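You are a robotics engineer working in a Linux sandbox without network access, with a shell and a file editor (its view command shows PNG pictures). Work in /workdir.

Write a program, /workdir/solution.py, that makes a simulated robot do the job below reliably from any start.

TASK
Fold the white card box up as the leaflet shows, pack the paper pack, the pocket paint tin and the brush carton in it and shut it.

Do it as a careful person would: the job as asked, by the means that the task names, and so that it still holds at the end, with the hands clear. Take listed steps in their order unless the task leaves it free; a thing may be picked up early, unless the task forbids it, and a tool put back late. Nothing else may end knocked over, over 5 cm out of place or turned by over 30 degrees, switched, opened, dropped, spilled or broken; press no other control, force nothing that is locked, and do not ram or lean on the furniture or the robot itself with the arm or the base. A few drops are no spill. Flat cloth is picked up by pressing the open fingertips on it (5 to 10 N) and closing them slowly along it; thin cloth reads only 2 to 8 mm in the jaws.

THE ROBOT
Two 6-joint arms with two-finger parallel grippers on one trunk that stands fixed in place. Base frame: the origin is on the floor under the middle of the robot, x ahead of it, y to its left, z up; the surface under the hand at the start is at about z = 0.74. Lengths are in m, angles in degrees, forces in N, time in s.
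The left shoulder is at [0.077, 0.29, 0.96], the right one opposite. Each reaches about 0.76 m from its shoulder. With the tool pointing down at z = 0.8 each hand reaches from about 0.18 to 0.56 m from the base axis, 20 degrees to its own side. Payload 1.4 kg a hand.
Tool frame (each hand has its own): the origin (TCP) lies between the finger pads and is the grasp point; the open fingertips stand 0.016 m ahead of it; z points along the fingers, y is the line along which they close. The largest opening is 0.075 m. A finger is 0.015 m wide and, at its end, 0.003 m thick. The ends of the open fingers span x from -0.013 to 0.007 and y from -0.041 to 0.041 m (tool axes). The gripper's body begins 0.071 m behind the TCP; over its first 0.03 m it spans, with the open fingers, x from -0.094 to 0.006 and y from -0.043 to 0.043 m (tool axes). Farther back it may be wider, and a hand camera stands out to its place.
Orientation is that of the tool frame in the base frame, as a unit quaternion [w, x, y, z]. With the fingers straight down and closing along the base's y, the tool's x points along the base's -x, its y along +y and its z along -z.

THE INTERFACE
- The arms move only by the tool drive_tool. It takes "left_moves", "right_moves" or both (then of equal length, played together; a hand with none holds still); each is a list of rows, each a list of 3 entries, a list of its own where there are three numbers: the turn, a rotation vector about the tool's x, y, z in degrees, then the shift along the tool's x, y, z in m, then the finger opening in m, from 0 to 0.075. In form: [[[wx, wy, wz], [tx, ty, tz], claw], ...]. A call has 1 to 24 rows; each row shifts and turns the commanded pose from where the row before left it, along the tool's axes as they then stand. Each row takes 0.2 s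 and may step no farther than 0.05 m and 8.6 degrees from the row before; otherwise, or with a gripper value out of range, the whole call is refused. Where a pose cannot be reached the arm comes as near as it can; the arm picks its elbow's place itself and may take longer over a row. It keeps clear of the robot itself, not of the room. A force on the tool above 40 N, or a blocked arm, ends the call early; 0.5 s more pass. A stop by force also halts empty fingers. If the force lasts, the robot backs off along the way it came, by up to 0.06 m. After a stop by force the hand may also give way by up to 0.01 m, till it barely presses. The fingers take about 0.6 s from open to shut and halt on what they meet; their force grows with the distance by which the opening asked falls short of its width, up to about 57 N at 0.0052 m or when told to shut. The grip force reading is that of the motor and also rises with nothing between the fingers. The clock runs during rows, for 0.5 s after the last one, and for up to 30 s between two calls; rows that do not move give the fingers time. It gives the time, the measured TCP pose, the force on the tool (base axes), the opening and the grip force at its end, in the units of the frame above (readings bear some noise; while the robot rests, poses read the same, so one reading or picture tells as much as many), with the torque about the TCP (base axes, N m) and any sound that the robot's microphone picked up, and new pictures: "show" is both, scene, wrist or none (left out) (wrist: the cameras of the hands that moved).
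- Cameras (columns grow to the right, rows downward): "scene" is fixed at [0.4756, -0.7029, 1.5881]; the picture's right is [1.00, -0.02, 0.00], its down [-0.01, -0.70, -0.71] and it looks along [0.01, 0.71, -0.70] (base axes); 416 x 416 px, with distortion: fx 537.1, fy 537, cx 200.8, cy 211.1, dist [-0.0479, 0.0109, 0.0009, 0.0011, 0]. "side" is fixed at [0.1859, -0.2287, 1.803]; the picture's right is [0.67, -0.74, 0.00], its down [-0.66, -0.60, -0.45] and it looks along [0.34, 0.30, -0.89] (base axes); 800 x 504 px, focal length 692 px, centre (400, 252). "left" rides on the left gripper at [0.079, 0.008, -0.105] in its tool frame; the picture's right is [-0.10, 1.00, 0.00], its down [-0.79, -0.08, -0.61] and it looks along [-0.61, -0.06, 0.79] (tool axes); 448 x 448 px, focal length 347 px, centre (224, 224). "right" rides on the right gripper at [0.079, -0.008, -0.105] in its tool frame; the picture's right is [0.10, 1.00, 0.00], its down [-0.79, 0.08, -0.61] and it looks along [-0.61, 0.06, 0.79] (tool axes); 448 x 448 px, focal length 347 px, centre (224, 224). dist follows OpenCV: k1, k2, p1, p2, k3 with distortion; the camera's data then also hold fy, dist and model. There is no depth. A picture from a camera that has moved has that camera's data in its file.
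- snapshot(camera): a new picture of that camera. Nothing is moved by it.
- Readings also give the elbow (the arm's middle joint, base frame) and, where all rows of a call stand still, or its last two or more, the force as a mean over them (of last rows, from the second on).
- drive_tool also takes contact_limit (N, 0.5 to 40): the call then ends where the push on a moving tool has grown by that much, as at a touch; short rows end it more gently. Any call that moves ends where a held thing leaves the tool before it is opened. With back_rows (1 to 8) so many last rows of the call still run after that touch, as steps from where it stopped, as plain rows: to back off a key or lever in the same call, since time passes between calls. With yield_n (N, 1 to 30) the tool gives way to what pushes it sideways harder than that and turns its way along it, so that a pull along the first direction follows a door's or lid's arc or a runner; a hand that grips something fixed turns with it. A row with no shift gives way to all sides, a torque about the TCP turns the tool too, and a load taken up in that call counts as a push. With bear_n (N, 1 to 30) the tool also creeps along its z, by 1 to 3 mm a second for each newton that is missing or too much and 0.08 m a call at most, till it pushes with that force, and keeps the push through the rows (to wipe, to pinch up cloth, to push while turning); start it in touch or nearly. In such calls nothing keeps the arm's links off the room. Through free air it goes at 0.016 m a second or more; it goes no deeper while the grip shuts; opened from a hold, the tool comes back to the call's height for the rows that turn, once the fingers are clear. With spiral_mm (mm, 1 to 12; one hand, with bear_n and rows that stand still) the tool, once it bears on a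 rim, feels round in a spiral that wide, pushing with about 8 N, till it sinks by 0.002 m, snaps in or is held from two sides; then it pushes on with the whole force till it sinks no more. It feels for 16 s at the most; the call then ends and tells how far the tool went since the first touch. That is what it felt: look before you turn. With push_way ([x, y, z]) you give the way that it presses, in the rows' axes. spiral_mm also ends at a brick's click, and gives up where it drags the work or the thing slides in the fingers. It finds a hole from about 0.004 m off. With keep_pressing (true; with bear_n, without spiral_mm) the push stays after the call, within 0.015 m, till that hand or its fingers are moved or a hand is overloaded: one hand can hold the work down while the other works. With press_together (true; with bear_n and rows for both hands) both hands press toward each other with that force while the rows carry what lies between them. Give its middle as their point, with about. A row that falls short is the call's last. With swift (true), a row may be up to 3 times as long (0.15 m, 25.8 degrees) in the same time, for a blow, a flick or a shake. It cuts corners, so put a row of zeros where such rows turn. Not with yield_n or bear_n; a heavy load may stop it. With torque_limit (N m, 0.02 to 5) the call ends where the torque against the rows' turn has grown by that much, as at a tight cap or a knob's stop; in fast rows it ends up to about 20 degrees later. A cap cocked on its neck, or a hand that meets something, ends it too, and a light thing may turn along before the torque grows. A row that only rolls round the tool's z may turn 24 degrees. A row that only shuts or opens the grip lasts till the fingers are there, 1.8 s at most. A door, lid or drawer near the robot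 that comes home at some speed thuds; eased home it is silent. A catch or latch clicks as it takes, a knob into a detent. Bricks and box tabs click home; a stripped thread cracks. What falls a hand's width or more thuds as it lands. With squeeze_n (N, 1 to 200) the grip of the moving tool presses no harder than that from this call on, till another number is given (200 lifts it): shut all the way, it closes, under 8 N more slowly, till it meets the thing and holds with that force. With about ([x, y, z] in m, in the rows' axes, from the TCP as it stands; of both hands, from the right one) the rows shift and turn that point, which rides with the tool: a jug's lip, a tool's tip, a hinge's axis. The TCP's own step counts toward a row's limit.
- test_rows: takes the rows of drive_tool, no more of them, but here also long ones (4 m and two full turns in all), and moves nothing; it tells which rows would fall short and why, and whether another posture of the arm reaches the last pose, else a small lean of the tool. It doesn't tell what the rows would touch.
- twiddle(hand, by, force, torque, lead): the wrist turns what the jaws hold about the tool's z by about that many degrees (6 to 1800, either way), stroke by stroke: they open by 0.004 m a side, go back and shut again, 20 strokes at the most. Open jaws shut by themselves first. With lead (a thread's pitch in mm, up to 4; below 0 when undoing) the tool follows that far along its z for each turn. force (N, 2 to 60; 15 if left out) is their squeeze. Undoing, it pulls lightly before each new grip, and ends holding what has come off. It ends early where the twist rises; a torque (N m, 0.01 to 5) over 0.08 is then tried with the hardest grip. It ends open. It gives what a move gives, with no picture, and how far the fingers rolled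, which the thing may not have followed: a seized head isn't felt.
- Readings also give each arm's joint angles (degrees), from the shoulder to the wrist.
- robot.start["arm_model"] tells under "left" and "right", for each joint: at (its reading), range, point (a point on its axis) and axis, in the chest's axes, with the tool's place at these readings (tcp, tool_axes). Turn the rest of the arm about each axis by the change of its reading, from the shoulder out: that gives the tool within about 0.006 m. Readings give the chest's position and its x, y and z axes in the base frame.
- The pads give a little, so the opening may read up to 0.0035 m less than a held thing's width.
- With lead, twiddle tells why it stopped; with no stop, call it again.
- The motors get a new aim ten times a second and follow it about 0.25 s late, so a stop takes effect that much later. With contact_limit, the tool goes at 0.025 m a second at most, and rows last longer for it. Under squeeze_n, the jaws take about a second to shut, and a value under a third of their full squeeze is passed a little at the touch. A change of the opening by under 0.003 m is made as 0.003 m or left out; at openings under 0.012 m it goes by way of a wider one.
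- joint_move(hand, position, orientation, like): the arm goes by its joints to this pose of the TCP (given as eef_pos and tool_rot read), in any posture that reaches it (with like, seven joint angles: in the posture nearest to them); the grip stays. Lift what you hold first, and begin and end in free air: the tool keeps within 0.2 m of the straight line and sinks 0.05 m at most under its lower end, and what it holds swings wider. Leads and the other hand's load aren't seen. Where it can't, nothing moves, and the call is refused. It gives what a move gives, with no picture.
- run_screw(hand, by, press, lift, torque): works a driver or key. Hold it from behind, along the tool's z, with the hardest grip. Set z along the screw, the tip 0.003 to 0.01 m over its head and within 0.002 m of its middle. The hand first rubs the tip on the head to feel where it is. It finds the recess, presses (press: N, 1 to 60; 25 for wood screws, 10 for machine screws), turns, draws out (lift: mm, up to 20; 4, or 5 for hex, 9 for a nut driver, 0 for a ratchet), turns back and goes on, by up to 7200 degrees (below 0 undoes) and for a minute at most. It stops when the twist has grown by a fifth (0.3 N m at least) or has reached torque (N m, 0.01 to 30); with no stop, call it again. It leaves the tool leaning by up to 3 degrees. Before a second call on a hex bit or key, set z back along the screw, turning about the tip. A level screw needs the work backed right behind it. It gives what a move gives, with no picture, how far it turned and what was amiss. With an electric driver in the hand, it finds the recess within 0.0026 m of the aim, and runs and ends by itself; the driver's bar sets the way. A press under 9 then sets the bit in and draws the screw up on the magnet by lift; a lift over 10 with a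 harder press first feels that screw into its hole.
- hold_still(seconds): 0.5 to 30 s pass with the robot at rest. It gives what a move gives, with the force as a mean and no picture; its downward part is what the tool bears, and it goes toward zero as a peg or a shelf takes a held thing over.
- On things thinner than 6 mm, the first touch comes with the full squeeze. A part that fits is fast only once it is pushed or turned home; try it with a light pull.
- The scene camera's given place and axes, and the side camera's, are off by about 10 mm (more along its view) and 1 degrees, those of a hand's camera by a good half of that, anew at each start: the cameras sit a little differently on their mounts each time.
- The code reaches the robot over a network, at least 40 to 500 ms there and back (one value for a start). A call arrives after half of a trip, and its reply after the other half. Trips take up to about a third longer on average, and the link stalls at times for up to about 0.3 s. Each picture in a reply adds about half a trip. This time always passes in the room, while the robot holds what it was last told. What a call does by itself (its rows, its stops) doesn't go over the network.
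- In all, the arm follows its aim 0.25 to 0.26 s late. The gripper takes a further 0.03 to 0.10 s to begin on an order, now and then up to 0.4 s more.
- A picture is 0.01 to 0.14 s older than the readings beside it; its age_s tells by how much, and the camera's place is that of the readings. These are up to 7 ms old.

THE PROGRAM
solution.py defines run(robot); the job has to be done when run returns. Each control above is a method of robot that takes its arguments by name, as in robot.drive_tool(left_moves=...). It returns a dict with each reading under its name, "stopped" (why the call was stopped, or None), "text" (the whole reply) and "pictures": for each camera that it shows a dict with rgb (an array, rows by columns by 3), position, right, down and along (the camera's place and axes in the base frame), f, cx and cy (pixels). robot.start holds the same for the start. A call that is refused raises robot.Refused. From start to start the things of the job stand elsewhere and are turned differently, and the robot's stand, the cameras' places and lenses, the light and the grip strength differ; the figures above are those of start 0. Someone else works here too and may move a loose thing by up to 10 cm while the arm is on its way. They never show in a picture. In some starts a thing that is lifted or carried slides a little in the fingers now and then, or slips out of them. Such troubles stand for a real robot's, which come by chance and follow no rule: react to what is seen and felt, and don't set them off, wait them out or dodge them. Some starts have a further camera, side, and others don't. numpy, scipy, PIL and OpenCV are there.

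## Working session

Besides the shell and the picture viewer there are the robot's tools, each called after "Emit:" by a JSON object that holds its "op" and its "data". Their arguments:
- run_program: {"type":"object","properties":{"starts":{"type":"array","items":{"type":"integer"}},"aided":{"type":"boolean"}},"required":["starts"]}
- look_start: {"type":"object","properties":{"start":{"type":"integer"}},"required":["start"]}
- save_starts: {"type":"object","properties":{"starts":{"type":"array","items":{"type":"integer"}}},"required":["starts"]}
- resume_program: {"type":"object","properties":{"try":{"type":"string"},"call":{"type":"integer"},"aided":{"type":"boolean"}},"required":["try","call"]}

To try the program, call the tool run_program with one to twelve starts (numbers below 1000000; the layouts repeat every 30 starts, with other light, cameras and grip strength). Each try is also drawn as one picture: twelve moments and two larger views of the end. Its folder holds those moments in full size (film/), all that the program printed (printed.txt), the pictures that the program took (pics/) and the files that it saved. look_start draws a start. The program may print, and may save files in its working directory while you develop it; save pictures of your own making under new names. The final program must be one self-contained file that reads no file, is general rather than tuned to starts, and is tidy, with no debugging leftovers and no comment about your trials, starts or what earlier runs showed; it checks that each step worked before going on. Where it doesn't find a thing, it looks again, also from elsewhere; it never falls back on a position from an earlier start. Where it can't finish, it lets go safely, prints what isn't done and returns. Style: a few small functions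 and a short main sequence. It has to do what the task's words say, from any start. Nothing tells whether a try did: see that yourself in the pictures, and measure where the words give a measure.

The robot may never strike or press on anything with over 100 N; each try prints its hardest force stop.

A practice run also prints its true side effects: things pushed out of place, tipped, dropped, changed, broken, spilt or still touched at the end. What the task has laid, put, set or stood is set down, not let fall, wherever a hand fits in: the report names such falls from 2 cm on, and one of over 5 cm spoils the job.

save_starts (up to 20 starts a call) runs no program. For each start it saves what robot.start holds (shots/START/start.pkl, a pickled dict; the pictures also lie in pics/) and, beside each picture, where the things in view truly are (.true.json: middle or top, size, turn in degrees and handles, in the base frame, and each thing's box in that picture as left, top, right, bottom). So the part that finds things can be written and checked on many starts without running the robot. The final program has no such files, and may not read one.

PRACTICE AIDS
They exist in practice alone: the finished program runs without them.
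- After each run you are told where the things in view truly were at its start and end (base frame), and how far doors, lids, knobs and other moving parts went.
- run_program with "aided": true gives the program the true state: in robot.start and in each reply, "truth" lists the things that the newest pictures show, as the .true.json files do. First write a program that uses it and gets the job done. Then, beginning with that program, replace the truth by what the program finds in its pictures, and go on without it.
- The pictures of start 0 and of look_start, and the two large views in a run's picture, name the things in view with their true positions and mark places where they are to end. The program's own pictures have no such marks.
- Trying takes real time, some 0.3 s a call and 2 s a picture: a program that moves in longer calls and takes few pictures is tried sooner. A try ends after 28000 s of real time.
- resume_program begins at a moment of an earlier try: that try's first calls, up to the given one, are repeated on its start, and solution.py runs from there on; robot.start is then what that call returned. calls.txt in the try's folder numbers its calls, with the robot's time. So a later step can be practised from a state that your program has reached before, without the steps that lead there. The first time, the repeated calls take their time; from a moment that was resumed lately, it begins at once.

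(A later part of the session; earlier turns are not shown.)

Emit:
{"op": "run_program", "data": {"starts": [348,349,350,351,352,353,354,355,356,357,358,359]}}

```text
start 348: the program ran to its end; ended at 1172 s after 614 calls; force stops 0; side effects: none; picture: runs/150_start348/film.png
truly, at the start (base frame, m): white card box middle [0.425, 0.081, 0.741], turned 0.0 degrees; paper pack middle [0.293, -0.107, 0.748], turned 147.0 degrees; white card box inside top [0.425, 0.083, 0.743], turned 0.0 degrees; pocket paint tin middle [0.311, -0.222, 0.749], turned -162.0 degrees; brush carton middle [0.585, -0.137, 0.748], turned -134.0 degrees; white card box left side middle [0.313, 0.081, 0.741], turned to 0.0 degrees (shut 90.0, open 0.0); white card box left back ear middle [0.313, 0.182, 0.741], turned to 0.0 degrees (shut 90.0, open 0.0); white card box left front ear middle [0.313, -0.021, 0.741], turned to -0.0 degrees (shut 90.0, open 0.0); white card box back wall middle [0.424, 0.183, 0.741], turned to -0.0 degrees (shut 90.0, open 0.0); white card box front wall middle [0.425, -0.02, 0.741], turned to -0.0 degrees (shut 90.0, open 0.0); white card box wall top middle [0.425, -0.049, 0.741], turned to -0.0 degrees (shut 90.0, open 0.0); white card box left lid wing middle [0.323, 0.283, 0.741], turned to 0.0 degrees (shut 90.0, open 0.0); white card box inner wall middle [0.425, -0.077, 0.741], turned to -0.0 degrees (shut 90.0, open 0.0); white card box right side middle [0.536, 0.082, 0.741], turned to 0.0 degrees (shut 90.0, open 0.0); white card box lid middle [0.424, 0.28, 0.741], turned to 0.0 degrees (shut 90.0, open 0.0); white card box right back ear middle [0.536, 0.183, 0.741], turned to 0.0 degrees (shut 90.0, open 0.0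)
truly, at the end (base frame, m): white card box middle [0.42, 0.151, 0.741], turned 0.0 degrees; paper pack middle [0.399, 0.187, 0.751], turned 180.0 degrees; pocket paint tin middle [0.399, 0.126, 0.752], turned -179.0 degrees; brush carton middle [0.471, 0.15, 0.751], turned 90.0 degrees; white card box left back ear middle [0.361, 0.224, 0.767], turned to 89.4 degrees (shut 90.0, open 0.0); white page block middle [0.484, 0.666, 0.801], turned 0.0 degrees; white card box back wall middle [0.42, 0.228, 0.767], turned to 87.6 degrees (shut 90.0, open 0.0); white card box left lid wing middle [0.338, 0.155, 0.771], turned to 91.3 degrees (shut 90.0, open 0.0); white card box left side middle [0.333, 0.151, 0.767], turned to 89.5 degrees (shut 90.0, open 0.0); blue divider middle [0.49, 0.711, 0.801], turned 0.0 degrees; white card box right back ear middle [0.479, 0.224, 0.767], turned to 89.6 degrees (shut 90.0, open 0.0); white card box lid middle [0.42, 0.158, 0.79], turned to 93.8 degrees (shut 90.0, open 0.0); slotted block middle [0.484, 0.71, 0.753], turned -90.0 degrees; brown page block middle [0.484, 0.754, 0.801], turned 0.0 degrees
truly, parts that move: white card box left side turns from 90 (shut) to 0 (open) degrees: 0 at the start, 0 to 136.7 on the way, 89.5 at the end; white card box left back ear turns from 90 (shut) to 0 (open) degrees: 0 at the start, -4.4 to 160.3 on the way, 89.4 at the end; white card box left front ear turns from 90 (shut) to 0 (open) degrees: -0 at the start, -4.4 to 153.1 on the way, 89.6 at the end; white card box back wall turns from 90 (shut) to 0 (open) degrees: -0 at the start, -2.1 to 90.5 on the way, 87.6 at the end; white card box front wall turns from 90 (shut) to 0 (open) degrees: -0 at the start, -2.4 to 91.2 on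 the way, 89.4 at the end; white card box wall top turns from 90 (shut) to 0 (open) degrees: -0 at the start, -0.1 to 92.6 on the way, 91.2 at the end; white card box left lid wing turns from 90 (shut) to 0 (open) degrees: 0 at the start, 0 to 158.1 on the way, 91.3 at the end; white card box inner wall turns from 90 (shut) to 0 (open) degrees: -0 at the start, -0 to 123.5 on the way, 88 at the end
The box is folded, packed and shut.

start 349: the program ran to its end; ended at 1289 s after 617 calls; force stops 0; side effects: none; picture: runs/150_start349/film.png
truly, at the start (base frame, m): white card box middle [0.344, 0.161, 0.741], turned 6.0 degrees; paper pack middle [0.638, -0.14, 0.748], turned -94.0 degrees; white card box inside top [0.344, 0.163, 0.743], turned 6.0 degrees; pocket paint tin middle [0.47, -0.088, 0.749], turned -112.0 degrees; brush carton middle [0.314, -0.107, 0.748], turned 122.0 degrees; white card box back wall middle [0.334, 0.263, 0.741], turned to -0.0 degrees (shut 90.0, open 0.0); white card box inner wall middle [0.361, 0.004, 0.741], turned to -0.0 degrees (shut 90.0, open 0.0); white card box right side middle [0.455, 0.173, 0.741], turned to -0.0 degrees (shut 90.0, open 0.0); white card box left side middle [0.233, 0.15, 0.741], turned to -0.0 degrees (shut 90.0, open 0.0); white card box right back ear middle [0.445, 0.274, 0.741], turned to 0.0 degrees (shut 90.0, open 0.0); white card box left back ear middle [0.223, 0.25, 0.741], turned to 0.0 degrees (shut 90.0, open 0.0); white card box wall top middle [0.358, 0.032, 0.741], turned to -0.0 degrees (shut 90.0, open 0.0); white card box front wall middle [0.355, 0.06, 0.741], turned to -0.0 degrees (shut 90.0, open 0.0); white card box lid middle [0.324, 0.358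, 0.741], turned to -0.0 degrees (shut 90.0, open 0.0); white card box left front ear middle [0.244, 0.048, 0.741], turned to -0.0 degrees (shut 90.0, open 0.0); white card box right front ear middle [0.466, 0.071, 0.741], turned to -0.0 degrees (shut 90.0, open 0.0)
truly, at the end (base frame, m): white card box middle [0.418, 0.143, 0.741], turned -1.0 degrees; paper pack middle [0.396, 0.178, 0.751], turned 179.0 degrees; white card box inside top [0.418, 0.145, 0.743], turned -1.0 degrees; pocket paint tin middle [0.396, 0.118, 0.752], turned 179.0 degrees; brush carton middle [0.468, 0.143, 0.751], turned -91.0 degrees; brass thumb nut middle [0.319, 0.7, 0.746], turned -90.0 degrees; white card box left back ear middle [0.36, 0.217, 0.767], turned to 89.7 degrees (shut 90.0, open 0.0); white page block middle [0.484, 0.666, 0.801], turned 0.0 degrees; brass thumb nut middle [0.319, 0.76, 0.746], turned -90.0 degrees; white card box back wall middle [0.419, 0.221, 0.767], turned to 87.6 degrees (shut 90.0, open 0.0); blue divider middle [0.49, 0.711, 0.801], turned 0.0 degrees; white card box left lid wing middle [0.335, 0.149, 0.769], turned to 87.9 degrees (shut 90.0, open 0.0); white card box left side middle [0.331, 0.144, 0.767], turned to 89.7 degrees (shut 90.0, open 0.0); white card box right back ear middle [0.477, 0.216, 0.767], turned to 89.6 degrees (shut 90.0, open 0.0); slotted block middle [0.484, 0.71, 0.753], turned -90.0 degrees; white card box lid middle [0.418, 0.15, 0.788], turned to 94.9 degrees (shut 90.0, open 0.0)
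truly, parts that move: white card box back wall turns from 90 (shut) to 0 (open) degrees: -0 at the start, -1.3 to 90.5 on the way, 87.6 at the end; white card box inner wall turns from 90 (shut) to 0 (open) degrees: -0 at the start, -0 to 124.3 on the way, 86.9 at the end; white card box right side turns from 90 (shut) to 0 (open) degrees: -0 at the start, -0 to 140.5 on the way, 89.7 at the end; white card box left side turns from 90 (shut) to 0 (open) degrees: -0 at the start, -0 to 137 on the way, 89.7 at the end; white card box right back ear turns from 90 (shut) to 0 (open) degrees: 0 at the start, -12.3 to 163.1 on the way, 89.6 at the end; white card box left back ear turns from 90 (shut) to 0 (open) degrees: 0 at the start, -5 to 159.9 on the way, 89.7 at the end; white card box wall top turns from 90 (shut) to 0 (open) degrees: -0 at the start, -0.1 to 93.6 on the way, 93.5 at the end; white card box front wall turns from 90 (shut) to 0 (open) degrees: -0 at the start, -0.3 to 91.5 on the way, 89.5 at the end
The box is folded, packed and shut.

start 350: the program ran to its end; ended at 390 s after 188 calls; force stops 0; side effects: none; picture: runs/150_start350/film.png
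truly, at the start (base frame, m): white card box middle [0.508, 0.093, 0.741], turned 24.0 degrees; paper pack middle [0.612, -0.276, 0.748], turned -148.0 degrees; white card box inside top [0.508, 0.094, 0.743], turned 24.0 degrees; pocket paint tin middle [0.476, -0.137, 0.749], turned 144.0 degrees; brush carton middle [0.649, -0.147, 0.748], turned 102.0 degrees; white card box left back ear middle [0.366, 0.14, 0.741], turned to 0.0 degrees (shut 90.0, open 0.0); white card box left side middle [0.406, 0.048, 0.741], turned to 0.0 degrees (shut 90.0, open 0.0); white card box left lid wing middle [0.335, 0.236, 0.741], turned to 0.0 degrees (shut 90.0, open 0.0); white card box back wall middle [0.467, 0.186, 0.741], turned to -0.0 degrees (shut 90.0, open 0.0); white card box left front ear middle [0.448, -0.046, 0.741], turned to -0.0 degrees (shut 90.0, open 0.0); white card box lid middle [0.429, 0.274, 0.741], turned to -0.0 degrees (shut 90.0, open 0.0); white card box front wall middle [0.549, -0.001, 0.741], turned to -0.0 degrees (shut 90.0, open 0.0); white card box wall top middle [0.561, -0.027, 0.741], turned to -0.0 degrees (shut 90.0, open 0.0); white card box lid flap middle [0.391, 0.358, 0.741], turned to 0.0 degrees (shut 90.0, open 0.0); white card box inner wall middle [0.572, -0.052, 0.741], turned to -0.0 degrees (shut 90.0, open 0.0); white card box right back ear middle [0.57, 0.23, 0.741], turned to 0.0 degrees (shut 90.0, open 0.0)
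truly, at the end (base frame, m): white card box middle [0.413, 0.193, 0.742], turned 0.0 degrees; paper pack middle [0.612, -0.276, 0.748], turned -148.0 degrees; white card box inside top [0.413, 0.194, 0.743], turned 0.0 degrees; pocket paint tin middle [0.476, -0.137, 0.749], turned 144.0 degrees; brush carton middle [0.649, -0.147, 0.748], turned 102.0 degrees; white card box left lid wing middle [0.311, 0.394, 0.742], turned to 0.0 degrees (shut 90.0, open 0.0); white card box left back ear middle [0.321, 0.294, 0.766], turned to -0.5 degrees (shut 90.0, open 0.0); white card box lid flap middle [0.412, 0.483, 0.742], turned to 0.0 degrees (shut 90.0, open 0.0); white card box lid middle [0.412, 0.391, 0.741], turned to 0.0 degrees (shut 90.0, open 0.0); white card box back wall middle [0.412, 0.294, 0.742], turned to -0.0 degrees (shut 90.0, open 0.0); white card box left side middle [0.321, 0.192, 0.766], turned to 78.8 degrees (shut 90.0, open 0.0); white card box right lid wing middle [0.513, 0.394, 0.742], turned to 0.6 degrees (shut 90.0, open 0.0); white card box right back ear middle [0.503, 0.294, 0.766], turned to 0.2 degrees (shut 90.0, open 0.0); white page block middle [0.584, 0.616, 0.801], turned 0.0 degrees
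truly, parts that move: white card box left back ear turns from 90 (shut) to 0 (open) degrees: 0 at the start, -6.2 to 0 on the way, -0.5 at the end; white card box left side turns from 90 (shut) to 0 (open) degrees: 0 at the start, 0 to 137.6 on the way, 78.8 at the end; white card box left lid wing turns from 90 (shut) to 0 (open) degrees: 0 at the start, 0 to 0 on the way, 0 at the end; white card box back wall turns from 90 (shut) to 0 (open) degrees: -0 at the start, -0.1 to 1 on the way, -0 at the end; white card box left front ear turns from 90 (shut) to 0 (open) degrees: -0 at the start, -6.3 to -0 on the way, -0.4 at the end; white card box lid turns from 90 (shut) to 0 (open) degrees: -0 at the start, -0 to -0 on the way, 0 at the end; white card box front wall turns from 90 (shut) to 0 (open) degrees: -0 at the start, -0 to 0.1 on the way, -0 at the end; white card box wall top turns from 90 (shut) to 0 (open) degrees: -0 at the start, -0 to 0.4 on the way, 0.4 at the end
Trouble: the right hand cannot hold the box down
Trouble: the right hand cannot hold the box down
Trouble: the right hand cannot hold the box down
Not done: fold the left back ear, fold the right back ear, fold the right front ear, fold the left front ear, crease the inner wall, roll in the front wall, fold the wings and flap, pack the paper pack, pack the paint tin, pack the brush carton, shut the box, press the front edge home

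start 351: the program ran to its end; ended at 1222 s after 602 calls; force stops 0; side effects: none; picture: runs/150_start351/film.png
truly, at the start (base frame, m): white card box middle [0.487, 0.139, 0.741], turned -24.0 degrees; paper pack middle [0.445, -0.105, 0.748], turned -115.0 degrees; white card box inside top [0.488, 0.14, 0.743], turned -24.0 degrees; pocket paint tin middle [0.484, -0.224, 0.749], turned -152.0 degrees; brush carton middle [0.341, -0.138, 0.748], turned 56.0 degrees; white card box left front ear middle [0.344, 0.09, 0.741], turned to -0.0 degrees (shut 90.0, open 0.0); white card box inner wall middle [0.423, -0.006, 0.741], turned to 0.0 degrees (shut 90.0, open 0.0); white card box left side middle [0.385, 0.184, 0.741], turned to 0.0 degrees (shut 90.0, open 0.0); white card box wall top middle [0.434, 0.02, 0.741], turned to -0.0 degrees (shut 90.0, open 0.0); white card box front wall middle [0.446, 0.046, 0.741], turned to -0.0 degrees (shut 90.0, open 0.0); white card box left back ear middle [0.426, 0.276, 0.741], turned to 0.0 degrees (shut 90.0, open 0.0); white card box right front ear middle [0.548, 0.0, 0.741], turned to -0.0 degrees (shut 90.0, open 0.0); white card box back wall middle [0.528, 0.232, 0.741], turned to -0.0 degrees (shut 90.0, open 0.0); white card box right side middle [0.589, 0.094, 0.741], turned to 0.0 degrees (shut 90.0, open 0.0); white card box left lid wing middle [0.476, 0.364, 0.741], turned to 0.0 degrees (shut 90.0, open 0.0); white card box lid middle [0.567, 0.32, 0.741], turned to 0.0 degrees (shut 90.0, open 0.0)
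truly, at the end (base frame, m): white card box middle [0.4, 0.161, 0.741], turned 1.0 degrees; paper pack middle [0.379, 0.196, 0.751], turned -178.0 degrees; white card box inside top [0.4, 0.162, 0.743], turned 1.0 degrees; pocket paint tin middle [0.379, 0.135, 0.752], turned -178.0 degrees; brush carton middle [0.449, 0.164, 0.751], turned -89.0 degrees; brass thumb nut middle [0.369, 0.65, 0.746], turned -90.0 degrees; white card box left back ear middle [0.34, 0.232, 0.767], turned to 90.2 degrees (shut 90.0, open 0.0); brass thumb nut middle [0.369, 0.71, 0.746], turned -90.0 degrees; white card box back wall middle [0.399, 0.238, 0.767], turned to 87.7 degrees (shut 90.0, open 0.0); white card box left lid wing middle [0.317, 0.163, 0.769], turned to 87.9 degrees (shut 90.0, open 0.0); white card box left side middle [0.314, 0.159, 0.767], turned to 89.7 degrees (shut 90.0, open 0.0); white page block middle [0.534, 0.616, 0.801], turned 0.0 degrees; white card box right back ear middle [0.457, 0.235, 0.767], turned to 90.2 degrees (shut 90.0, open 0.0); white card box lid middle [0.4, 0.168, 0.788], turned to 94.8 degrees (shut 90.0, open 0.0); blue divider middle [0.54, 0.661, 0.801], turned 0.0 degrees; brown page block middle [0.534, 0.704, 0.801], turned 0.0 degrees
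truly, parts that move: white card box left front ear turns from 90 (shut) to 0 (open) degrees: -0 at the start, -6.4 to 153.9 on the way, 89.6 at the end; white card box inner wall turns from 90 (shut) to 0 (open) degrees: 0 at the start, 0 to 125.4 on the way, 86.9 at the end; white card box left side turns from 90 (shut) to 0 (open) degrees: 0 at the start, 0 to 137.7 on the way, 89.7 at the end; white card box wall top turns from 90 (shut) to 0 (open) degrees: -0 at the start, -0.1 to 93.6 on the way, 93.4 at the end; white card box front wall turns from 90 (shut) to 0 (open) degrees: -0 at the start, -0.3 to 91.8 on the way, 89.5 at the end; white card box left back ear turns from 90 (shut) to 0 (open) degrees: 0 at the start, -6.4 to 160.2 on the way, 90.2 at the end; white card box right front ear turns from 90 (shut) to 0 (open) degrees: -0 at the start, -7.3 to 151.4 on the way, 89.6 at the end; white card box back wall turns from 90 (shut) to 0 (open) degrees: -0 at the start, -1.3 to 90.5 on the way, 87.7 at the end
The box is folded, packed and shut.

start 352: the program ran to its end; ended at 1357 s after 634 calls; force stops 0; side effects: none; picture: runs/150_start352/film.png
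truly, at the start (base frame, m): white card box middle [0.505, 0.028, 0.741], turned 20.0 degrees; paper pack middle [0.567, -0.235, 0.748], turned -63.0 degrees; white card box inside top [0.504, 0.03, 0.743], turned 20.0 degrees; pocket paint tin middle [0.429, -0.227, 0.749], turned 159.0 degrees; brush carton middle [0.698, -0.277, 0.748], turned 180.0 degrees; white card box left front ear middle [0.434, -0.106, 0.741], turned to -0.0 degrees (shut 90.0, open 0.0); white card box left back ear middle [0.366, 0.086, 0.741], turned to 0.0 degrees (shut 90.0, open 0.0); white card box left lid wing middle [0.342, 0.184, 0.741], turned to 0.0 degrees (shut 90.0, open 0.0); white card box left side middle [0.399, -0.009, 0.741], turned to 0.0 degrees (shut 90.0, open 0.0); white card box inner wall middle [0.558, -0.121, 0.741], turned to 0.0 degrees (shut 90.0, open 0.0); white card box back wall middle [0.47, 0.124, 0.741], turned to -0.0 degrees (shut 90.0, open 0.0); white card box wall top middle [0.548, -0.095, 0.741], turned to -0.0 degrees (shut 90.0, open 0.0); white card box lid middle [0.438, 0.215, 0.741], turned to 0.0 degrees (shut 90.0, open 0.0); white card box front wall middle [0.539, -0.068, 0.741], turned to -0.0 degrees (shut 90.0, open 0.0); white card box lid flap middle [0.407, 0.301, 0.741], turned to 0.0 degrees (shut 90.0, open 0.0); white card box right lid wing middle [0.532, 0.252, 0.741], turned to 0.0 degrees (shut 90.0, open 0.0)
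truly, at the end (base frame, m): white card box middle [0.408, 0.145, 0.741], turned 0.0 degrees; white card box inside top [0.408, 0.146, 0.743], turned 0.0 degrees; pocket paint tin middle [0.386, 0.119, 0.752], turned -178.0 degrees; brush carton middle [0.455, 0.141, 0.751], turned 90.0 degrees; white card box left back ear middle [0.349, 0.218, 0.767], turned to 89.4 degrees (shut 90.0, open 0.0); white card box back wall middle [0.408, 0.222, 0.767], turned to 87.5 degrees (shut 90.0, open 0.0); white card box left lid wing middle [0.326, 0.149, 0.771], turned to 88.1 degrees (shut 90.0, open 0.0); white card box left side middle [0.322, 0.144, 0.767], turned to 89.7 degrees (shut 90.0, open 0.0); white card box right back ear middle [0.466, 0.218, 0.767], turned to 89.4 degrees (shut 90.0, open 0.0); white card box lid middle [0.408, 0.152, 0.79], turned to 93.6 degrees (shut 90.0, open 0.0); white page block middle [0.584, 0.566, 0.801], turned 0.0 degrees; blue divider middle [0.59, 0.611, 0.801], turned 0.0 degrees
truly, parts that move: white card box left front ear turns from 90 (shut) to 0 (open) degrees: -0 at the start, -6.2 to 154 on the way, 89.6 at the end; white card box left back ear turns from 90 (shut) to 0 (open) degrees: 0 at the start, -6.2 to 159.7 on the way, 89.4 at the end; white card box left lid wing turns from 90 (shut) to 0 (open) degrees: 0 at the start, 0 to 151.1 on the way, 88.1 at the end; white card box left side turns from 90 (shut) to 0 (open) degrees: 0 at the start, 0 to 137.6 on the way, 89.7 at the end; white card box inner wall turns from 90 (shut) to 0 (open) degrees: 0 at the start, 0 to 123.1 on the way, 86.7 at the end; white card box back wall turns from 90 (shut) to 0 (open) degrees: -0 at the start, -1.7 to 90.5 on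 the way, 87.5 at the end; white card box wall top turns from 90 (shut) to 0 (open) degrees: -0 at the start, -0.1 to 93.8 on the way, 92.5 at the end; white card box lid turns from 90 (shut) to 0 (open) degrees: 0 at the start, -1.5 to 95 on the way, 93.6 at the end
The box is folded, packed and shut.

start 353: the program ran to its end; ended at 1249 s after 653 calls; force stops 0; side effects: none; picture: runs/150_start353/film.png
truly, at the start (base frame, m): white card box middle [0.468, 0.126, 0.741], turned -13.0 degrees; paper pack middle [0.417, -0.144, 0.748], turned -81.0 degrees; white card box inside top [0.468, 0.127, 0.743], turned -13.0 degrees; pocket paint tin middle [0.304, -0.169, 0.749], turned -117.0 degrees; brush carton middle [0.553, -0.114, 0.748], turned -78.0 degrees; white card box left side middle [0.359, 0.151, 0.741], turned to 0.0 degrees (shut 90.0, open 0.0); white card box left front ear middle [0.336, 0.051, 0.741], turned to -0.0 degrees (shut 90.0, open 0.0); white card box left back ear middle [0.382, 0.249, 0.741], turned to 0.0 degrees (shut 90.0, open 0.0); white card box front wall middle [0.445, 0.027, 0.741], turned to -0.0 degrees (shut 90.0, open 0.0); white card box wall top middle [0.439, -0.001, 0.741], turned to -0.0 degrees (shut 90.0, open 0.0); white card box inner wall middle [0.432, -0.028, 0.741], turned to -0.0 degrees (shut 90.0, open 0.0); white card box back wall middle [0.491, 0.225, 0.741], turned to -0.0 degrees (shut 90.0, open 0.0); white card box left lid wing middle [0.415, 0.345, 0.741], turned to 0.0 degrees (shut 90.0, open 0.0); white card box right side middle [0.577, 0.1, 0.741], turned to 0.0 degrees (shut 90.0, open 0.0); white card box right front ear middle [0.554, 0.001, 0.741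], turned to -0.0 degrees (shut 90.0, open 0.0); white card box lid middle [0.513, 0.319, 0.741], turned to 0.0 degrees (shut 90.0, open 0.0)
truly, at the end (base frame, m): white card box middle [0.396, 0.164, 0.741], turned 1.0 degrees; white card box inside top [0.396, 0.165, 0.743], turned 1.0 degrees; pocket paint tin middle [0.373, 0.137, 0.752], turned -179.0 degrees; brush carton middle [0.446, 0.169, 0.751], turned 90.0 degrees; brass thumb nut middle [0.319, 0.65, 0.746], turned -90.0 degrees; brass thumb nut middle [0.319, 0.71, 0.746], turned -90.0 degrees; white card box left back ear middle [0.336, 0.236, 0.767], turned to 89.7 degrees (shut 90.0, open 0.0); white page block middle [0.484, 0.616, 0.801], turned 0.0 degrees; white card box back wall middle [0.394, 0.241, 0.767], turned to 87.6 degrees (shut 90.0, open 0.0); blue divider middle [0.49, 0.661, 0.801], turned 0.0 degrees; white card box left lid wing middle [0.313, 0.167, 0.769], turned to 87.9 degrees (shut 90.0, open 0.0); white card box left side middle [0.309, 0.162, 0.767], turned to 89.7 degrees (shut 90.0, open 0.0); brown page block middle [0.484, 0.704, 0.801], turned 0.0 degrees; slotted block middle [0.484, 0.66, 0.753], turned -90.0 degrees; white card box right back ear middle [0.453, 0.238, 0.767], turned to 89.7 degrees (shut 90.0, open 0.0); white card box lid middle [0.396, 0.171, 0.788], turned to 94.9 degrees (shut 90.0, open 0.0)
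truly, parts that move: white card box left side turns from 90 (shut) to 0 (open) degrees: 0 at the start, 0 to 134.7 on the way, 89.7 at the end; white card box left front ear turns from 90 (shut) to 0 (open) degrees: -0 at the start, -1.1 to 153.7 on the way, 89.6 at the end; white card box left back ear turns from 90 (shut) to 0 (open) degrees: 0 at the start, -1 to 160.3 on the way, 89.7 at the end; white card box front wall turns from 90 (shut) to 0 (open) degrees: -0 at the start, -1.7 to 91.4 on the way, 89.5 at the end; white card box wall top turns from 90 (shut) to 0 (open) degrees: -0 at the start, -0.1 to 93.4 on the way, 93.1 at the end; white card box inner wall turns from 90 (shut) to 0 (open) degrees: -0 at the start, -0 to 124.1 on the way, 87.1 at the end; white card box back wall turns from 90 (shut) to 0 (open) degrees: -0 at the start, -1.2 to 90.5 on the way, 87.6 at the end; white card box left lid wing turns from 90 (shut) to 0 (open) degrees: 0 at the start, 0 to 153.6 on the way, 87.9 at the end
The box is folded, packed and shut.

start 354: the program ran to its end; ended at 1369 s after 606 calls; force stops 0; side effects: none; picture: runs/150_start354/film.png
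truly, at the start (base frame, m): white card box middle [0.546, 0.135, 0.741], turned 18.0 degrees; paper pack middle [0.466, -0.123, 0.748], turned 62.0 degrees; white card box inside top [0.545, 0.137, 0.743], turned 18.0 degrees; pocket paint tin middle [0.41, -0.243, 0.749], turned 6.0 degrees; brush carton middle [0.727, -0.155, 0.748], turned -144.0 degrees; white card box left side middle [0.439, 0.101, 0.741], turned to 0.0 degrees (shut 90.0, open 0.0); white card box left back ear middle [0.408, 0.197, 0.741], turned to 0.0 degrees (shut 90.0, open 0.0); white card box left front ear middle [0.471, 0.004, 0.741], turned to -0.0 degrees (shut 90.0, open 0.0); white card box left lid wing middle [0.388, 0.296, 0.741], turned to 0.0 degrees (shut 90.0, open 0.0); white card box back wall middle [0.514, 0.232, 0.741], turned to -0.0 degrees (shut 90.0, open 0.0); white card box front wall middle [0.577, 0.039, 0.741], turned to -0.0 degrees (shut 90.0, open 0.0); white card box lid middle [0.485, 0.324, 0.741], turned to 0.0 degrees (shut 90.0, open 0.0); white card box wall top middle [0.586, 0.012, 0.741], turned to -0.0 degrees (shut 90.0, open 0.0); white card box inner wall middle [0.594, -0.015, 0.741], turned to -0.0 degrees (shut 90.0, open 0.0); white card box lid flap middle [0.456, 0.412, 0.741], turned to 0.0 degrees (shut 90.0, open 0.0); white card box right side middle [0.652, 0.17, 0.741], turned to 0.0 degrees (shut 90.0, open 0.0)
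truly, at the end (base frame, m): white card box middle [0.419, 0.146, 0.741], turned 0.0 degrees; paper pack middle [0.396, 0.181, 0.751], turned 0.0 degrees; white card box inside top [0.419, 0.147, 0.743], turned 0.0 degrees; pocket paint tin middle [0.396, 0.12, 0.752], turned 0.0 degrees; brush carton middle [0.467, 0.145, 0.751], turned 90.0 degrees; white card box left back ear middle [0.361, 0.219, 0.767], turned to 90.0 degrees (shut 90.0, open 0.0); brass thumb nut middle [0.419, 0.65, 0.746], turned -90.0 degrees; white card box back wall middle [0.42, 0.223, 0.767], turned to 87.7 degrees (shut 90.0, open 0.0); brass thumb nut middle [0.419, 0.71, 0.746], turned -90.0 degrees; white card box left lid wing middle [0.337, 0.151, 0.769], turned to 87.9 degrees (shut 90.0, open 0.0); white card box left side middle [0.333, 0.146, 0.767], turned to 89.7 degrees (shut 90.0, open 0.0); white card box right back ear middle [0.478, 0.219, 0.767], turned to 89.4 degrees (shut 90.0, open 0.0); white card box lid middle [0.419, 0.153, 0.788], turned to 94.9 degrees (shut 90.0, open 0.0); white page block middle [0.584, 0.616, 0.801], turned 0.0 degrees
truly, parts that move: white card box left side turns from 90 (shut) to 0 (open) degrees: 0 at the start, 0 to 134.2 on the way, 89.7 at the end; white card box left back ear turns from 90 (shut) to 0 (open) degrees: 0 at the start, -0.4 to 160.4 on the way, 90 at the end; white card box left front ear turns from 90 (shut) to 0 (open) degrees: -0 at the start, -1.4 to 153.8 on the way, 89.6 at the end; white card box left lid wing turns from 90 (shut) to 0 (open) degrees: 0 at the start, 0 to 150.4 on the way, 87.9 at the end; white card box back wall turns from 90 (shut) to 0 (open) degrees: -0 at the start, -1.3 to 90.6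 on the way, 87.7 at the end; white card box front wall turns from 90 (shut) to 0 (open) degrees: -0 at the start, -1.8 to 90.9 on the way, 89.5 at the end; white card box lid turns from 90 (shut) to 0 (open) degrees: 0 at the start, -1.6 to 94.9 on the way, 94.9 at the end; white card box wall top turns from 90 (shut) to 0 (open) degrees: -0 at the start, -0.1 to 93.7 on the way, 93.7 at the end
The box is folded, packed and shut.

start 355: the program ran to its end; ended at 1182 s after 642 calls; force stops 0; side effects: none; picture: runs/150_start355/film.png
truly, at the start (base frame, m): white card box middle [0.542, 0.153, 0.741], turned 38.0 degrees; paper pack middle [0.565, -0.253, 0.748], turned -2.0 degrees; white card box inside top [0.541, 0.155, 0.743], turned 38.0 degrees; pocket paint tin middle [0.426, -0.149, 0.749], turned 88.0 degrees; brush carton middle [0.58, -0.134, 0.748], turned 121.0 degrees; white card box left back ear middle [0.392, 0.163, 0.741], turned to 0.0 degrees (shut 90.0, open 0.0); white card box left lid wing middle [0.338, 0.248, 0.741], turned to 0.0 degrees (shut 90.0, open 0.0); white card box left side middle [0.455, 0.084, 0.741], turned to 0.0 degrees (shut 90.0, open 0.0); white card box back wall middle [0.479, 0.233, 0.741], turned to -0.0 degrees (shut 90.0, open 0.0); white card box lid middle [0.419, 0.309, 0.741], turned to -0.0 degrees (shut 90.0, open 0.0); white card box lid flap middle [0.362, 0.381, 0.741], turned to 0.0 degrees (shut 90.0, open 0.0); white card box left front ear middle [0.519, 0.004, 0.741], turned to -0.0 degrees (shut 90.0, open 0.0); white card box right lid wing middle [0.496, 0.374, 0.741], turned to 0.0 degrees (shut 90.0, open 0.0); white card box front wall middle [0.606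, 0.074, 0.741], turned to -0.0 degrees (shut 90.0, open 0.0); white card box right back ear middle [0.567, 0.302, 0.741], turned to 0.0 degrees (shut 90.0, open 0.0); white card box wall top middle [0.623, 0.051, 0.741], turned to -0.0 degrees (shut 90.0, open 0.0)
truly, at the end (base frame, m): white card box middle [0.411, 0.144, 0.741], turned -1.0 degrees; paper pack middle [0.391, 0.18, 0.751], turned -1.0 degrees; white card box inside top [0.411, 0.146, 0.743], turned -1.0 degrees; pocket paint tin middle [0.389, 0.117, 0.752], turned 0.0 degrees; brush carton middle [0.459, 0.148, 0.751], turned 89.0 degrees; brass thumb nut middle [0.419, 0.6, 0.746], turned -90.0 degrees; white card box left back ear middle [0.354, 0.219, 0.767], turned to 89.4 degrees (shut 90.0, open 0.0); brass thumb nut middle [0.419, 0.66, 0.746], turned -90.0 degrees; white card box back wall middle [0.413, 0.222, 0.767], turned to 87.6 degrees (shut 90.0, open 0.0); white card box left lid wing middle [0.329, 0.15, 0.77], turned to 89.5 degrees (shut 90.0, open 0.0); white card box left side middle [0.324, 0.146, 0.767], turned to 89.7 degrees (shut 90.0, open 0.0); white card box lid middle [0.411, 0.151, 0.789], turned to 94.1 degrees (shut 90.0, open 0.0); white card box right back ear middle [0.471, 0.216, 0.767], turned to 89.4 degrees (shut 90.0, open 0.0); white page block middle [0.584, 0.566, 0.801], turned 0.0 degrees; blue divider middle [0.59, 0.611, 0.801], turned 0.0 degrees
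truly, parts that move: white card box left back ear turns from 90 (shut) to 0 (open) degrees: 0 at the start, -2.9 to 159.9 on the way, 89.4 at the end; white card box left lid wing turns from 90 (shut) to 0 (open) degrees: 0 at the start, 0 to 155.6 on the way, 89.5 at the end; white card box left side turns from 90 (shut) to 0 (open) degrees: 0 at the start, 0 to 135.9 on the way, 89.7 at the end; white card box back wall turns from 90 (shut) to 0 (open) degrees: -0 at the start, -1.3 to 90.5 on the way, 87.6 at the end; white card box lid turns from 90 (shut) to 0 (open) degrees: -0 at the start, -1.7 to 94.2 on the way, 94.1 at the end; white card box lid flap turns from 90 (shut) to 0 (open) degrees: 0 at the start, 0 to 107.3 on the way, 84.3 at the end; white card box left front ear turns from 90 (shut) to 0 (open) degrees: -0 at the start, -2.9 to 154 on the way, 89.6 at the end; white card box right lid wing turns from 90 (shut) to 0 (open) degrees: 0 at the start, 0 to 162.8 on the way, 89.9 at the end
The box is folded, packed and shut.

start 356: the program ran to its end; ended at 1209 s after 648 calls; force stops 0; side effects: none; picture: runs/150_start356/film.png
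truly, at the start (base frame, m): white card box middle [0.495, 0.257, 0.741], turned 9.0 degrees; paper pack middle [0.432, -0.096, 0.748], turned -76.0 degrees; white card box inside top [0.495, 0.259, 0.743], turned 9.0 degrees; pocket paint tin middle [0.322, -0.067, 0.749], turned 36.0 degrees; brush carton middle [0.595, -0.096, 0.748], turned -162.0 degrees; white card box left side middle [0.384, 0.241, 0.741], turned to 0.0 degrees (shut 90.0, open 0.0); white card box left front ear middle [0.4, 0.139, 0.741], turned to -0.0 degrees (shut 90.0, open 0.0); white card box left back ear middle [0.369, 0.341, 0.741], turned to 0.0 degrees (shut 90.0, open 0.0); white card box front wall middle [0.51, 0.157, 0.741], turned to -0.0 degrees (shut 90.0, open 0.0); white card box wall top middle [0.514, 0.129, 0.741], turned to -0.0 degrees (shut 90.0, open 0.0); white card box back wall middle [0.479, 0.358, 0.741], turned to -0.0 degrees (shut 90.0, open 0.0); white card box inner wall middle [0.519, 0.101, 0.741], turned to -0.0 degrees (shut 90.0, open 0.0); white card box left lid wing middle [0.364, 0.441, 0.741], turned to 0.0 degrees (shut 90.0, open 0.0); white card box lid middle [0.465, 0.453, 0.741], turned to 0.0 degrees (shut 90.0, open 0.0); white card box right side middle [0.605, 0.274, 0.741], turned to 0.0 degrees (shut 90.0, open 0.0); white card box right front ear middle [0.621, 0.173, 0.741], turned to -0.0 degrees (shut 90.0, open 0.0)
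truly, at the end (base frame, m): white card box middle [0.416, 0.143, 0.741], turned -1.0 degrees; paper pack middle [0.39, 0.178, 0.751], turned 178.0 degrees; white card box inside top [0.416, 0.145, 0.743], turned -1.0 degrees; pocket paint tin middle [0.393, 0.119, 0.752], turned -1.0 degrees; brush carton middle [0.464, 0.145, 0.751], turned 89.0 degrees; white card box left back ear middle [0.359, 0.218, 0.767], turned to 89.4 degrees (shut 90.0, open 0.0); brass thumb nut middle [0.319, 0.75, 0.746], turned -90.0 degrees; white card box back wall middle [0.418, 0.221, 0.767], turned to 87.5 degrees (shut 90.0, open 0.0); white card box left lid wing middle [0.334, 0.149, 0.772], turned to 87.9 degrees (shut 90.0, open 0.0); white card box left side middle [0.33, 0.145, 0.767], turned to 89.6 degrees (shut 90.0, open 0.0); white page block middle [0.484, 0.716, 0.801], turned 0.0 degrees; white card box lid middle [0.417, 0.15, 0.791], turned to 93.1 degrees (shut 90.0, open 0.0); white card box right back ear middle [0.476, 0.215, 0.767], turned to 89.4 degrees (shut 90.0, open 0.0); blue divider middle [0.49, 0.761, 0.801], turned 0.0 degrees
truly, parts that move: white card box left side turns from 90 (shut) to 0 (open) degrees: 0 at the start, 0 to 137.5 on the way, 89.6 at the end; white card box left front ear turns from 90 (shut) to 0 (open) degrees: -0 at the start, -6.1 to 153.6 on the way, 89.6 at the end; white card box left back ear turns from 90 (shut) to 0 (open) degrees: 0 at the start, -6 to 159.5 on the way, 89.4 at the end; white card box front wall turns from 90 (shut) to 0 (open) degrees: -0 at the start, -1.5 to 91.1 on the way, 89.4 at the end; white card box wall top turns from 90 (shut) to 0 (open) degrees: -0 at the start, -0.1 to 93.2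 on the way, 91.9 at the end; white card box back wall turns from 90 (shut) to 0 (open) degrees: -0 at the start, -1.7 to 90.5 on the way, 87.5 at the end; white card box inner wall turns from 90 (shut) to 0 (open) degrees: -0 at the start, -0 to 122.8 on the way, 87.3 at the end; white card box left lid wing turns from 90 (shut) to 0 (open) degrees: 0 at the start, 0 to 151.7 on the way, 87.9 at the end
The box is folded, packed and shut.

start 357: the program ran to its end; ended at 1437 s after 658 calls; force stops 0; side effects: none; picture: runs/150_start357/film.png
truly, at the start (base frame, m): white card box middle [0.498, 0.18, 0.741], turned -33.0 degrees; paper pack middle [0.5, -0.081, 0.748], turned -116.0 degrees; white card box inside top [0.499, 0.182, 0.743], turned -33.0 degrees; pocket paint tin middle [0.673, -0.099, 0.749], turned -93.0 degrees; brush carton middle [0.771, -0.176, 0.748], turned 28.0 degrees; white card box left front ear middle [0.349, 0.154, 0.741], turned to -0.0 degrees (shut 90.0, open 0.0); white card box left side middle [0.404, 0.24, 0.741], turned to -0.0 degrees (shut 90.0, open 0.0); white card box front wall middle [0.443, 0.095, 0.741], turned to -0.0 degrees (shut 90.0, open 0.0); white card box wall top middle [0.428, 0.071, 0.741], turned to -0.0 degrees (shut 90.0, open 0.0); white card box inner wall middle [0.413, 0.047, 0.741], turned to 0.0 degrees (shut 90.0, open 0.0); white card box left back ear middle [0.458, 0.326, 0.741], turned to 0.0 degrees (shut 90.0, open 0.0); white card box back wall middle [0.553, 0.266, 0.741], turned to -0.0 degrees (shut 90.0, open 0.0); white card box right front ear middle [0.537, 0.034, 0.741], turned to -0.0 degrees (shut 90.0, open 0.0); white card box right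 side middle [0.592, 0.12, 0.741], turned to 0.0 degrees (shut 90.0, open 0.0); white card box left lid wing middle [0.521, 0.405, 0.741], turned to 0.0 degrees (shut 90.0, open 0.0); white card box right back ear middle [0.646, 0.206, 0.741], turned to 0.0 degrees (shut 90.0, open 0.0)
truly, at the end (base frame, m): white card box middle [0.418, 0.155, 0.741], turned 0.0 degrees; white card box inside top [0.418, 0.156, 0.743], turned 0.0 degrees; pocket paint tin middle [0.398, 0.128, 0.752], turned 180.0 degrees; brush carton middle [0.469, 0.158, 0.751], turned -90.0 degrees; white card box left back ear middle [0.359, 0.228, 0.767], turned to 89.4 degrees (shut 90.0, open 0.0); brass thumb nut middle [0.419, 0.65, 0.746], turned -90.0 degrees; white card box back wall middle [0.418, 0.232, 0.767], turned to 87.6 degrees (shut 90.0, open 0.0); white card box left lid wing middle [0.335, 0.159, 0.77], turned to 87.9 degrees (shut 90.0, open 0.0); brass thumb nut middle [0.419, 0.71, 0.746], turned -90.0 degrees; white card box left side middle [0.331, 0.155, 0.767], turned to 89.5 degrees (shut 90.0, open 0.0); white card box lid middle [0.418, 0.162, 0.79], turned to 94.0 degrees (shut 90.0, open 0.0); white card box right back ear middle [0.476, 0.228, 0.767], turned to 89.4 degrees (shut 90.0, open 0.0); white page block middle [0.584, 0.616, 0.801], turned 0.0 degrees
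truly, parts that move: white card box left front ear turns from 90 (shut) to 0 (open) degrees: -0 at the start, -3.5 to 153.7 on the way, 89.6 at the end; white card box left side turns from 90 (shut) to 0 (open) degrees: -0 at the start, -0 to 136.2 on the way, 89.5 at the end; white card box front wall turns from 90 (shut) to 0 (open) degrees: -0 at the start, -0.7 to 90.7 on the way, 89.5 at the end; white card box wall top turns from 90 (shut) to 0 (open) degrees: -0 at the start, -0.1 to 92.2 on the way, 92.1 at the end; white card box inner wall turns from 90 (shut) to 0 (open) degrees: 0 at the start, 0 to 124.3 on the way, 88.3 at the end; white card box left back ear turns from 90 (shut) to 0 (open) degrees: 0 at the start, -3.5 to 160.2 on the way, 89.4 at the end; white card box back wall turns from 90 (shut) to 0 (open) degrees: -0 at the start, -1.3 to 90.5 on the way, 87.6 at the end; white card box right front ear turns from 90 (shut) to 0 (open) degrees: -0 at the start, -11.7 to 154 on the way, 89.6 at the end
The box is folded, packed and shut.

start 358: the program ran to its end; ended at 1224 s after 611 calls; force stops 0; side effects: none; picture: runs/150_start358/film.png
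truly, at the start (base frame, m): white card box middle [0.457, 0.154, 0.741], turned 5.0 degrees; paper pack middle [0.413, -0.107, 0.748], turned -107.0 degrees; white card box inside top [0.457, 0.155, 0.743], turned 5.0 degrees; pocket paint tin middle [0.316, -0.038, 0.749], turned -77.0 degrees; brush carton middle [0.527, -0.089, 0.748], turned -153.0 degrees; white card box left side middle [0.346, 0.144, 0.741], turned to 0.0 degrees (shut 90.0, open 0.0); white card box left back ear middle [0.337, 0.244, 0.741], turned to 0.0 degrees (shut 90.0, open 0.0); white card box left front ear middle [0.355, 0.042, 0.741], turned to -0.0 degrees (shut 90.0, open 0.0); white card box back wall middle [0.448, 0.255, 0.741], turned to -0.0 degrees (shut 90.0, open 0.0); white card box front wall middle [0.466, 0.052, 0.741], turned to -0.0 degrees (shut 90.0, open 0.0); white card box wall top middle [0.469, 0.024, 0.741], turned to -0.0 degrees (shut 90.0, open 0.0); white card box left lid wing middle [0.338, 0.345, 0.741], turned to 0.0 degrees (shut 90.0, open 0.0); white card box inner wall middle [0.471, -0.004, 0.741], turned to -0.0 degrees (shut 90.0, open 0.0); white card box lid middle [0.439, 0.351, 0.741], turned to 0.0 degrees (shut 90.0, open 0.0); white card box right side middle [0.568, 0.164, 0.741], turned to 0.0 degrees (shut 90.0, open 0.0); white card box right back ear middle [0.559, 0.264, 0.741], turned to 0.0 degrees (shut 90.0, open 0.0)
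truly, at the end (base frame, m): white card box middle [0.404, 0.154, 0.741], turned 1.0 degrees; paper pack middle [0.381, 0.19, 0.751], turned -179.0 degrees; white card box inside top [0.404, 0.156, 0.743], turned 1.0 degrees; pocket paint tin middle [0.381, 0.128, 0.752], turned -179.0 degrees; brush carton middle [0.45, 0.158, 0.751], turned 91.0 degrees; white card box left back ear middle [0.344, 0.226, 0.767], turned to 89.4 degrees (shut 90.0, open 0.0); brass thumb nut middle [0.319, 0.75, 0.746], turned -90.0 degrees; white card box back wall middle [0.402, 0.231, 0.767], turned to 87.6 degrees (shut 90.0, open 0.0); white card box left lid wing middle [0.321, 0.157, 0.77], turned to 87.9 degrees (shut 90.0, open 0.0); white card box left side middle [0.317, 0.152, 0.767], turned to 89.7 degrees (shut 90.0, open 0.0); white page block middle [0.484, 0.716, 0.801], turned 0.0 degrees; white card box right back ear middle [0.461, 0.228, 0.767], turned to 89.4 degrees (shut 90.0, open 0.0); white card box lid middle [0.403, 0.161, 0.789], turned to 94.4 degrees (shut 90.0, open 0.0); blue divider middle [0.49, 0.761, 0.801], turned 0.0 degrees
truly, parts that move: white card box left side turns from 90 (shut) to 0 (open) degrees: 0 at the start, 0 to 138.4 on the way, 89.7 at the end; white card box left back ear turns from 90 (shut) to 0 (open) degrees: 0 at the start, -7.9 to 159.8 on the way, 89.4 at the end; white card box left front ear turns from 90 (shut) to 0 (open) degrees: -0 at the start, -7.9 to 154 on the way, 89.6 at the end; white card box back wall turns from 90 (shut) to 0 (open) degrees: -0 at the start, -1.3 to 90.5 on the way, 87.6 at the end; white card box front wall turns from 90 (shut) to 0 (open) degrees: -0 at the start, -0.8 to 90.7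 on the way, 89.5 at the end; white card box wall top turns from 90 (shut) to 0 (open) degrees: -0 at the start, -0.2 to 93.7 on the way, 93.5 at the end; white card box left lid wing turns from 90 (shut) to 0 (open) degrees: 0 at the start, 0 to 154.9 on the way, 87.9 at the end; white card box inner wall turns from 90 (shut) to 0 (open) degrees: -0 at the start, -0 to 122.7 on the way, 86.8 at the end
The box is folded, packed and shut.

start 359: the program ran to its end; ended at 1100 s after 590 calls; force stops 0; side effects: none; picture: runs/150_start359/film.png
truly, at the start (base frame, m): white card box middle [0.401, 0.172, 0.741], turned 13.0 degrees; paper pack middle [0.446, -0.106, 0.748], turned 167.0 degrees; white card box inside top [0.401, 0.174, 0.743], turned 13.0 degrees; pocket paint tin middle [0.3, -0.116, 0.749], turned -1.0 degrees; brush carton middle [0.646, -0.085, 0.748], turned -82.0 degrees; white card box left side middle [0.292, 0.147, 0.741], turned to 0.0 degrees (shut 90.0, open 0.0); white card box back wall middle [0.378, 0.272, 0.741], turned to -0.0 degrees (shut 90.0, open 0.0); white card box front wall middle [0.424, 0.073, 0.741], turned to -0.0 degrees (shut 90.0, open 0.0); white card box left back ear middle [0.27, 0.246, 0.741], turned to 0.0 degrees (shut 90.0, open 0.0); white card box left front ear middle [0.315, 0.047, 0.741], turned to -0.0 degrees (shut 90.0, open 0.0); white card box wall top middle [0.43, 0.046, 0.741], turned to -0.0 degrees (shut 90.0, open 0.0); white card box right side middle [0.51, 0.198, 0.741], turned to 0.0 degrees (shut 90.0, open 0.0); white card box inner wall middle [0.437, 0.018, 0.741], turned to -0.0 degrees (shut 90.0, open 0.0); white card box right back ear middle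 [0.487, 0.296, 0.741], turned to 0.0 degrees (shut 90.0, open 0.0); white card box right front ear middle [0.533, 0.098, 0.741], turned to -0.0 degrees (shut 90.0, open 0.0); white card box lid middle [0.356, 0.366, 0.741], turned to 0.0 degrees (shut 90.0, open 0.0)
truly, at the end (base frame, m): white card box middle [0.407, 0.148, 0.741], turned 0.0 degrees; paper pack middle [0.384, 0.184, 0.751], turned -180.0 degrees; white card box inside top [0.407, 0.15, 0.743], turned 0.0 degrees; pocket paint tin middle [0.386, 0.122, 0.752], turned 1.0 degrees; brush carton middle [0.457, 0.147, 0.751], turned 90.0 degrees; white card box left back ear middle [0.348, 0.221, 0.767], turned to 89.4 degrees (shut 90.0, open 0.0); brass thumb nut middle [0.319, 0.75, 0.746], turned -90.0 degrees; white card box back wall middle [0.407, 0.226, 0.767], turned to 87.6 degrees (shut 90.0, open 0.0); white card box left lid wing middle [0.324, 0.152, 0.769], turned to 87.9 degrees (shut 90.0, open 0.0); white card box left side middle [0.32, 0.148, 0.767], turned to 89.7 degrees (shut 90.0, open 0.0); white page block middle [0.484, 0.716, 0.801], turned 0.0 degrees; white card box right back ear middle [0.465, 0.222, 0.767], turned to 89.8 degrees (shut 90.0, open 0.0); white card box lid middle [0.407, 0.155, 0.788], turned to 94.9 degrees (shut 90.0, open 0.0); brass thumb nut middle [0.319, 0.81, 0.746], turned -90.0 degrees; blue divider middle [0.49, 0.761, 0.801], turned 0.0 degrees
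truly, parts that move: white card box left side turns from 90 (shut) to 0 (open) degrees: 0 at the start, 0 to 138.6 on the way, 89.7 at the end; white card box back wall turns from 90 (shut) to 0 (open) degrees: -0 at the start, -1.5 to 90.5 on the way, 87.6 at the end; white card box front wall turns from 90 (shut) to 0 (open) degrees: -0 at the start, -0.8 to 91.1 on the way, 89.5 at the end; white card box left back ear turns from 90 (shut) to 0 (open) degrees: 0 at the start, -8.4 to 159.8 on the way, 89.4 at the end; white card box left front ear turns from 90 (shut) to 0 (open) degrees: -0 at the start, -8.4 to 154.1 on the way, 89.6 at the end; white card box wall top turns from 90 (shut) to 0 (open) degrees: -0 at the start, -0.1 to 93.5 on the way, 93.3 at the end; white card box right side turns from 90 (shut) to 0 (open) degrees: 0 at the start, 0 to 139.9 on the way, 89.7 at the end; white card box inner wall turns from 90 (shut) to 0 (open) degrees: -0 at the start, -0 to 123.8 on the way, 87 at the end
The box is folded, packed and shut.
```

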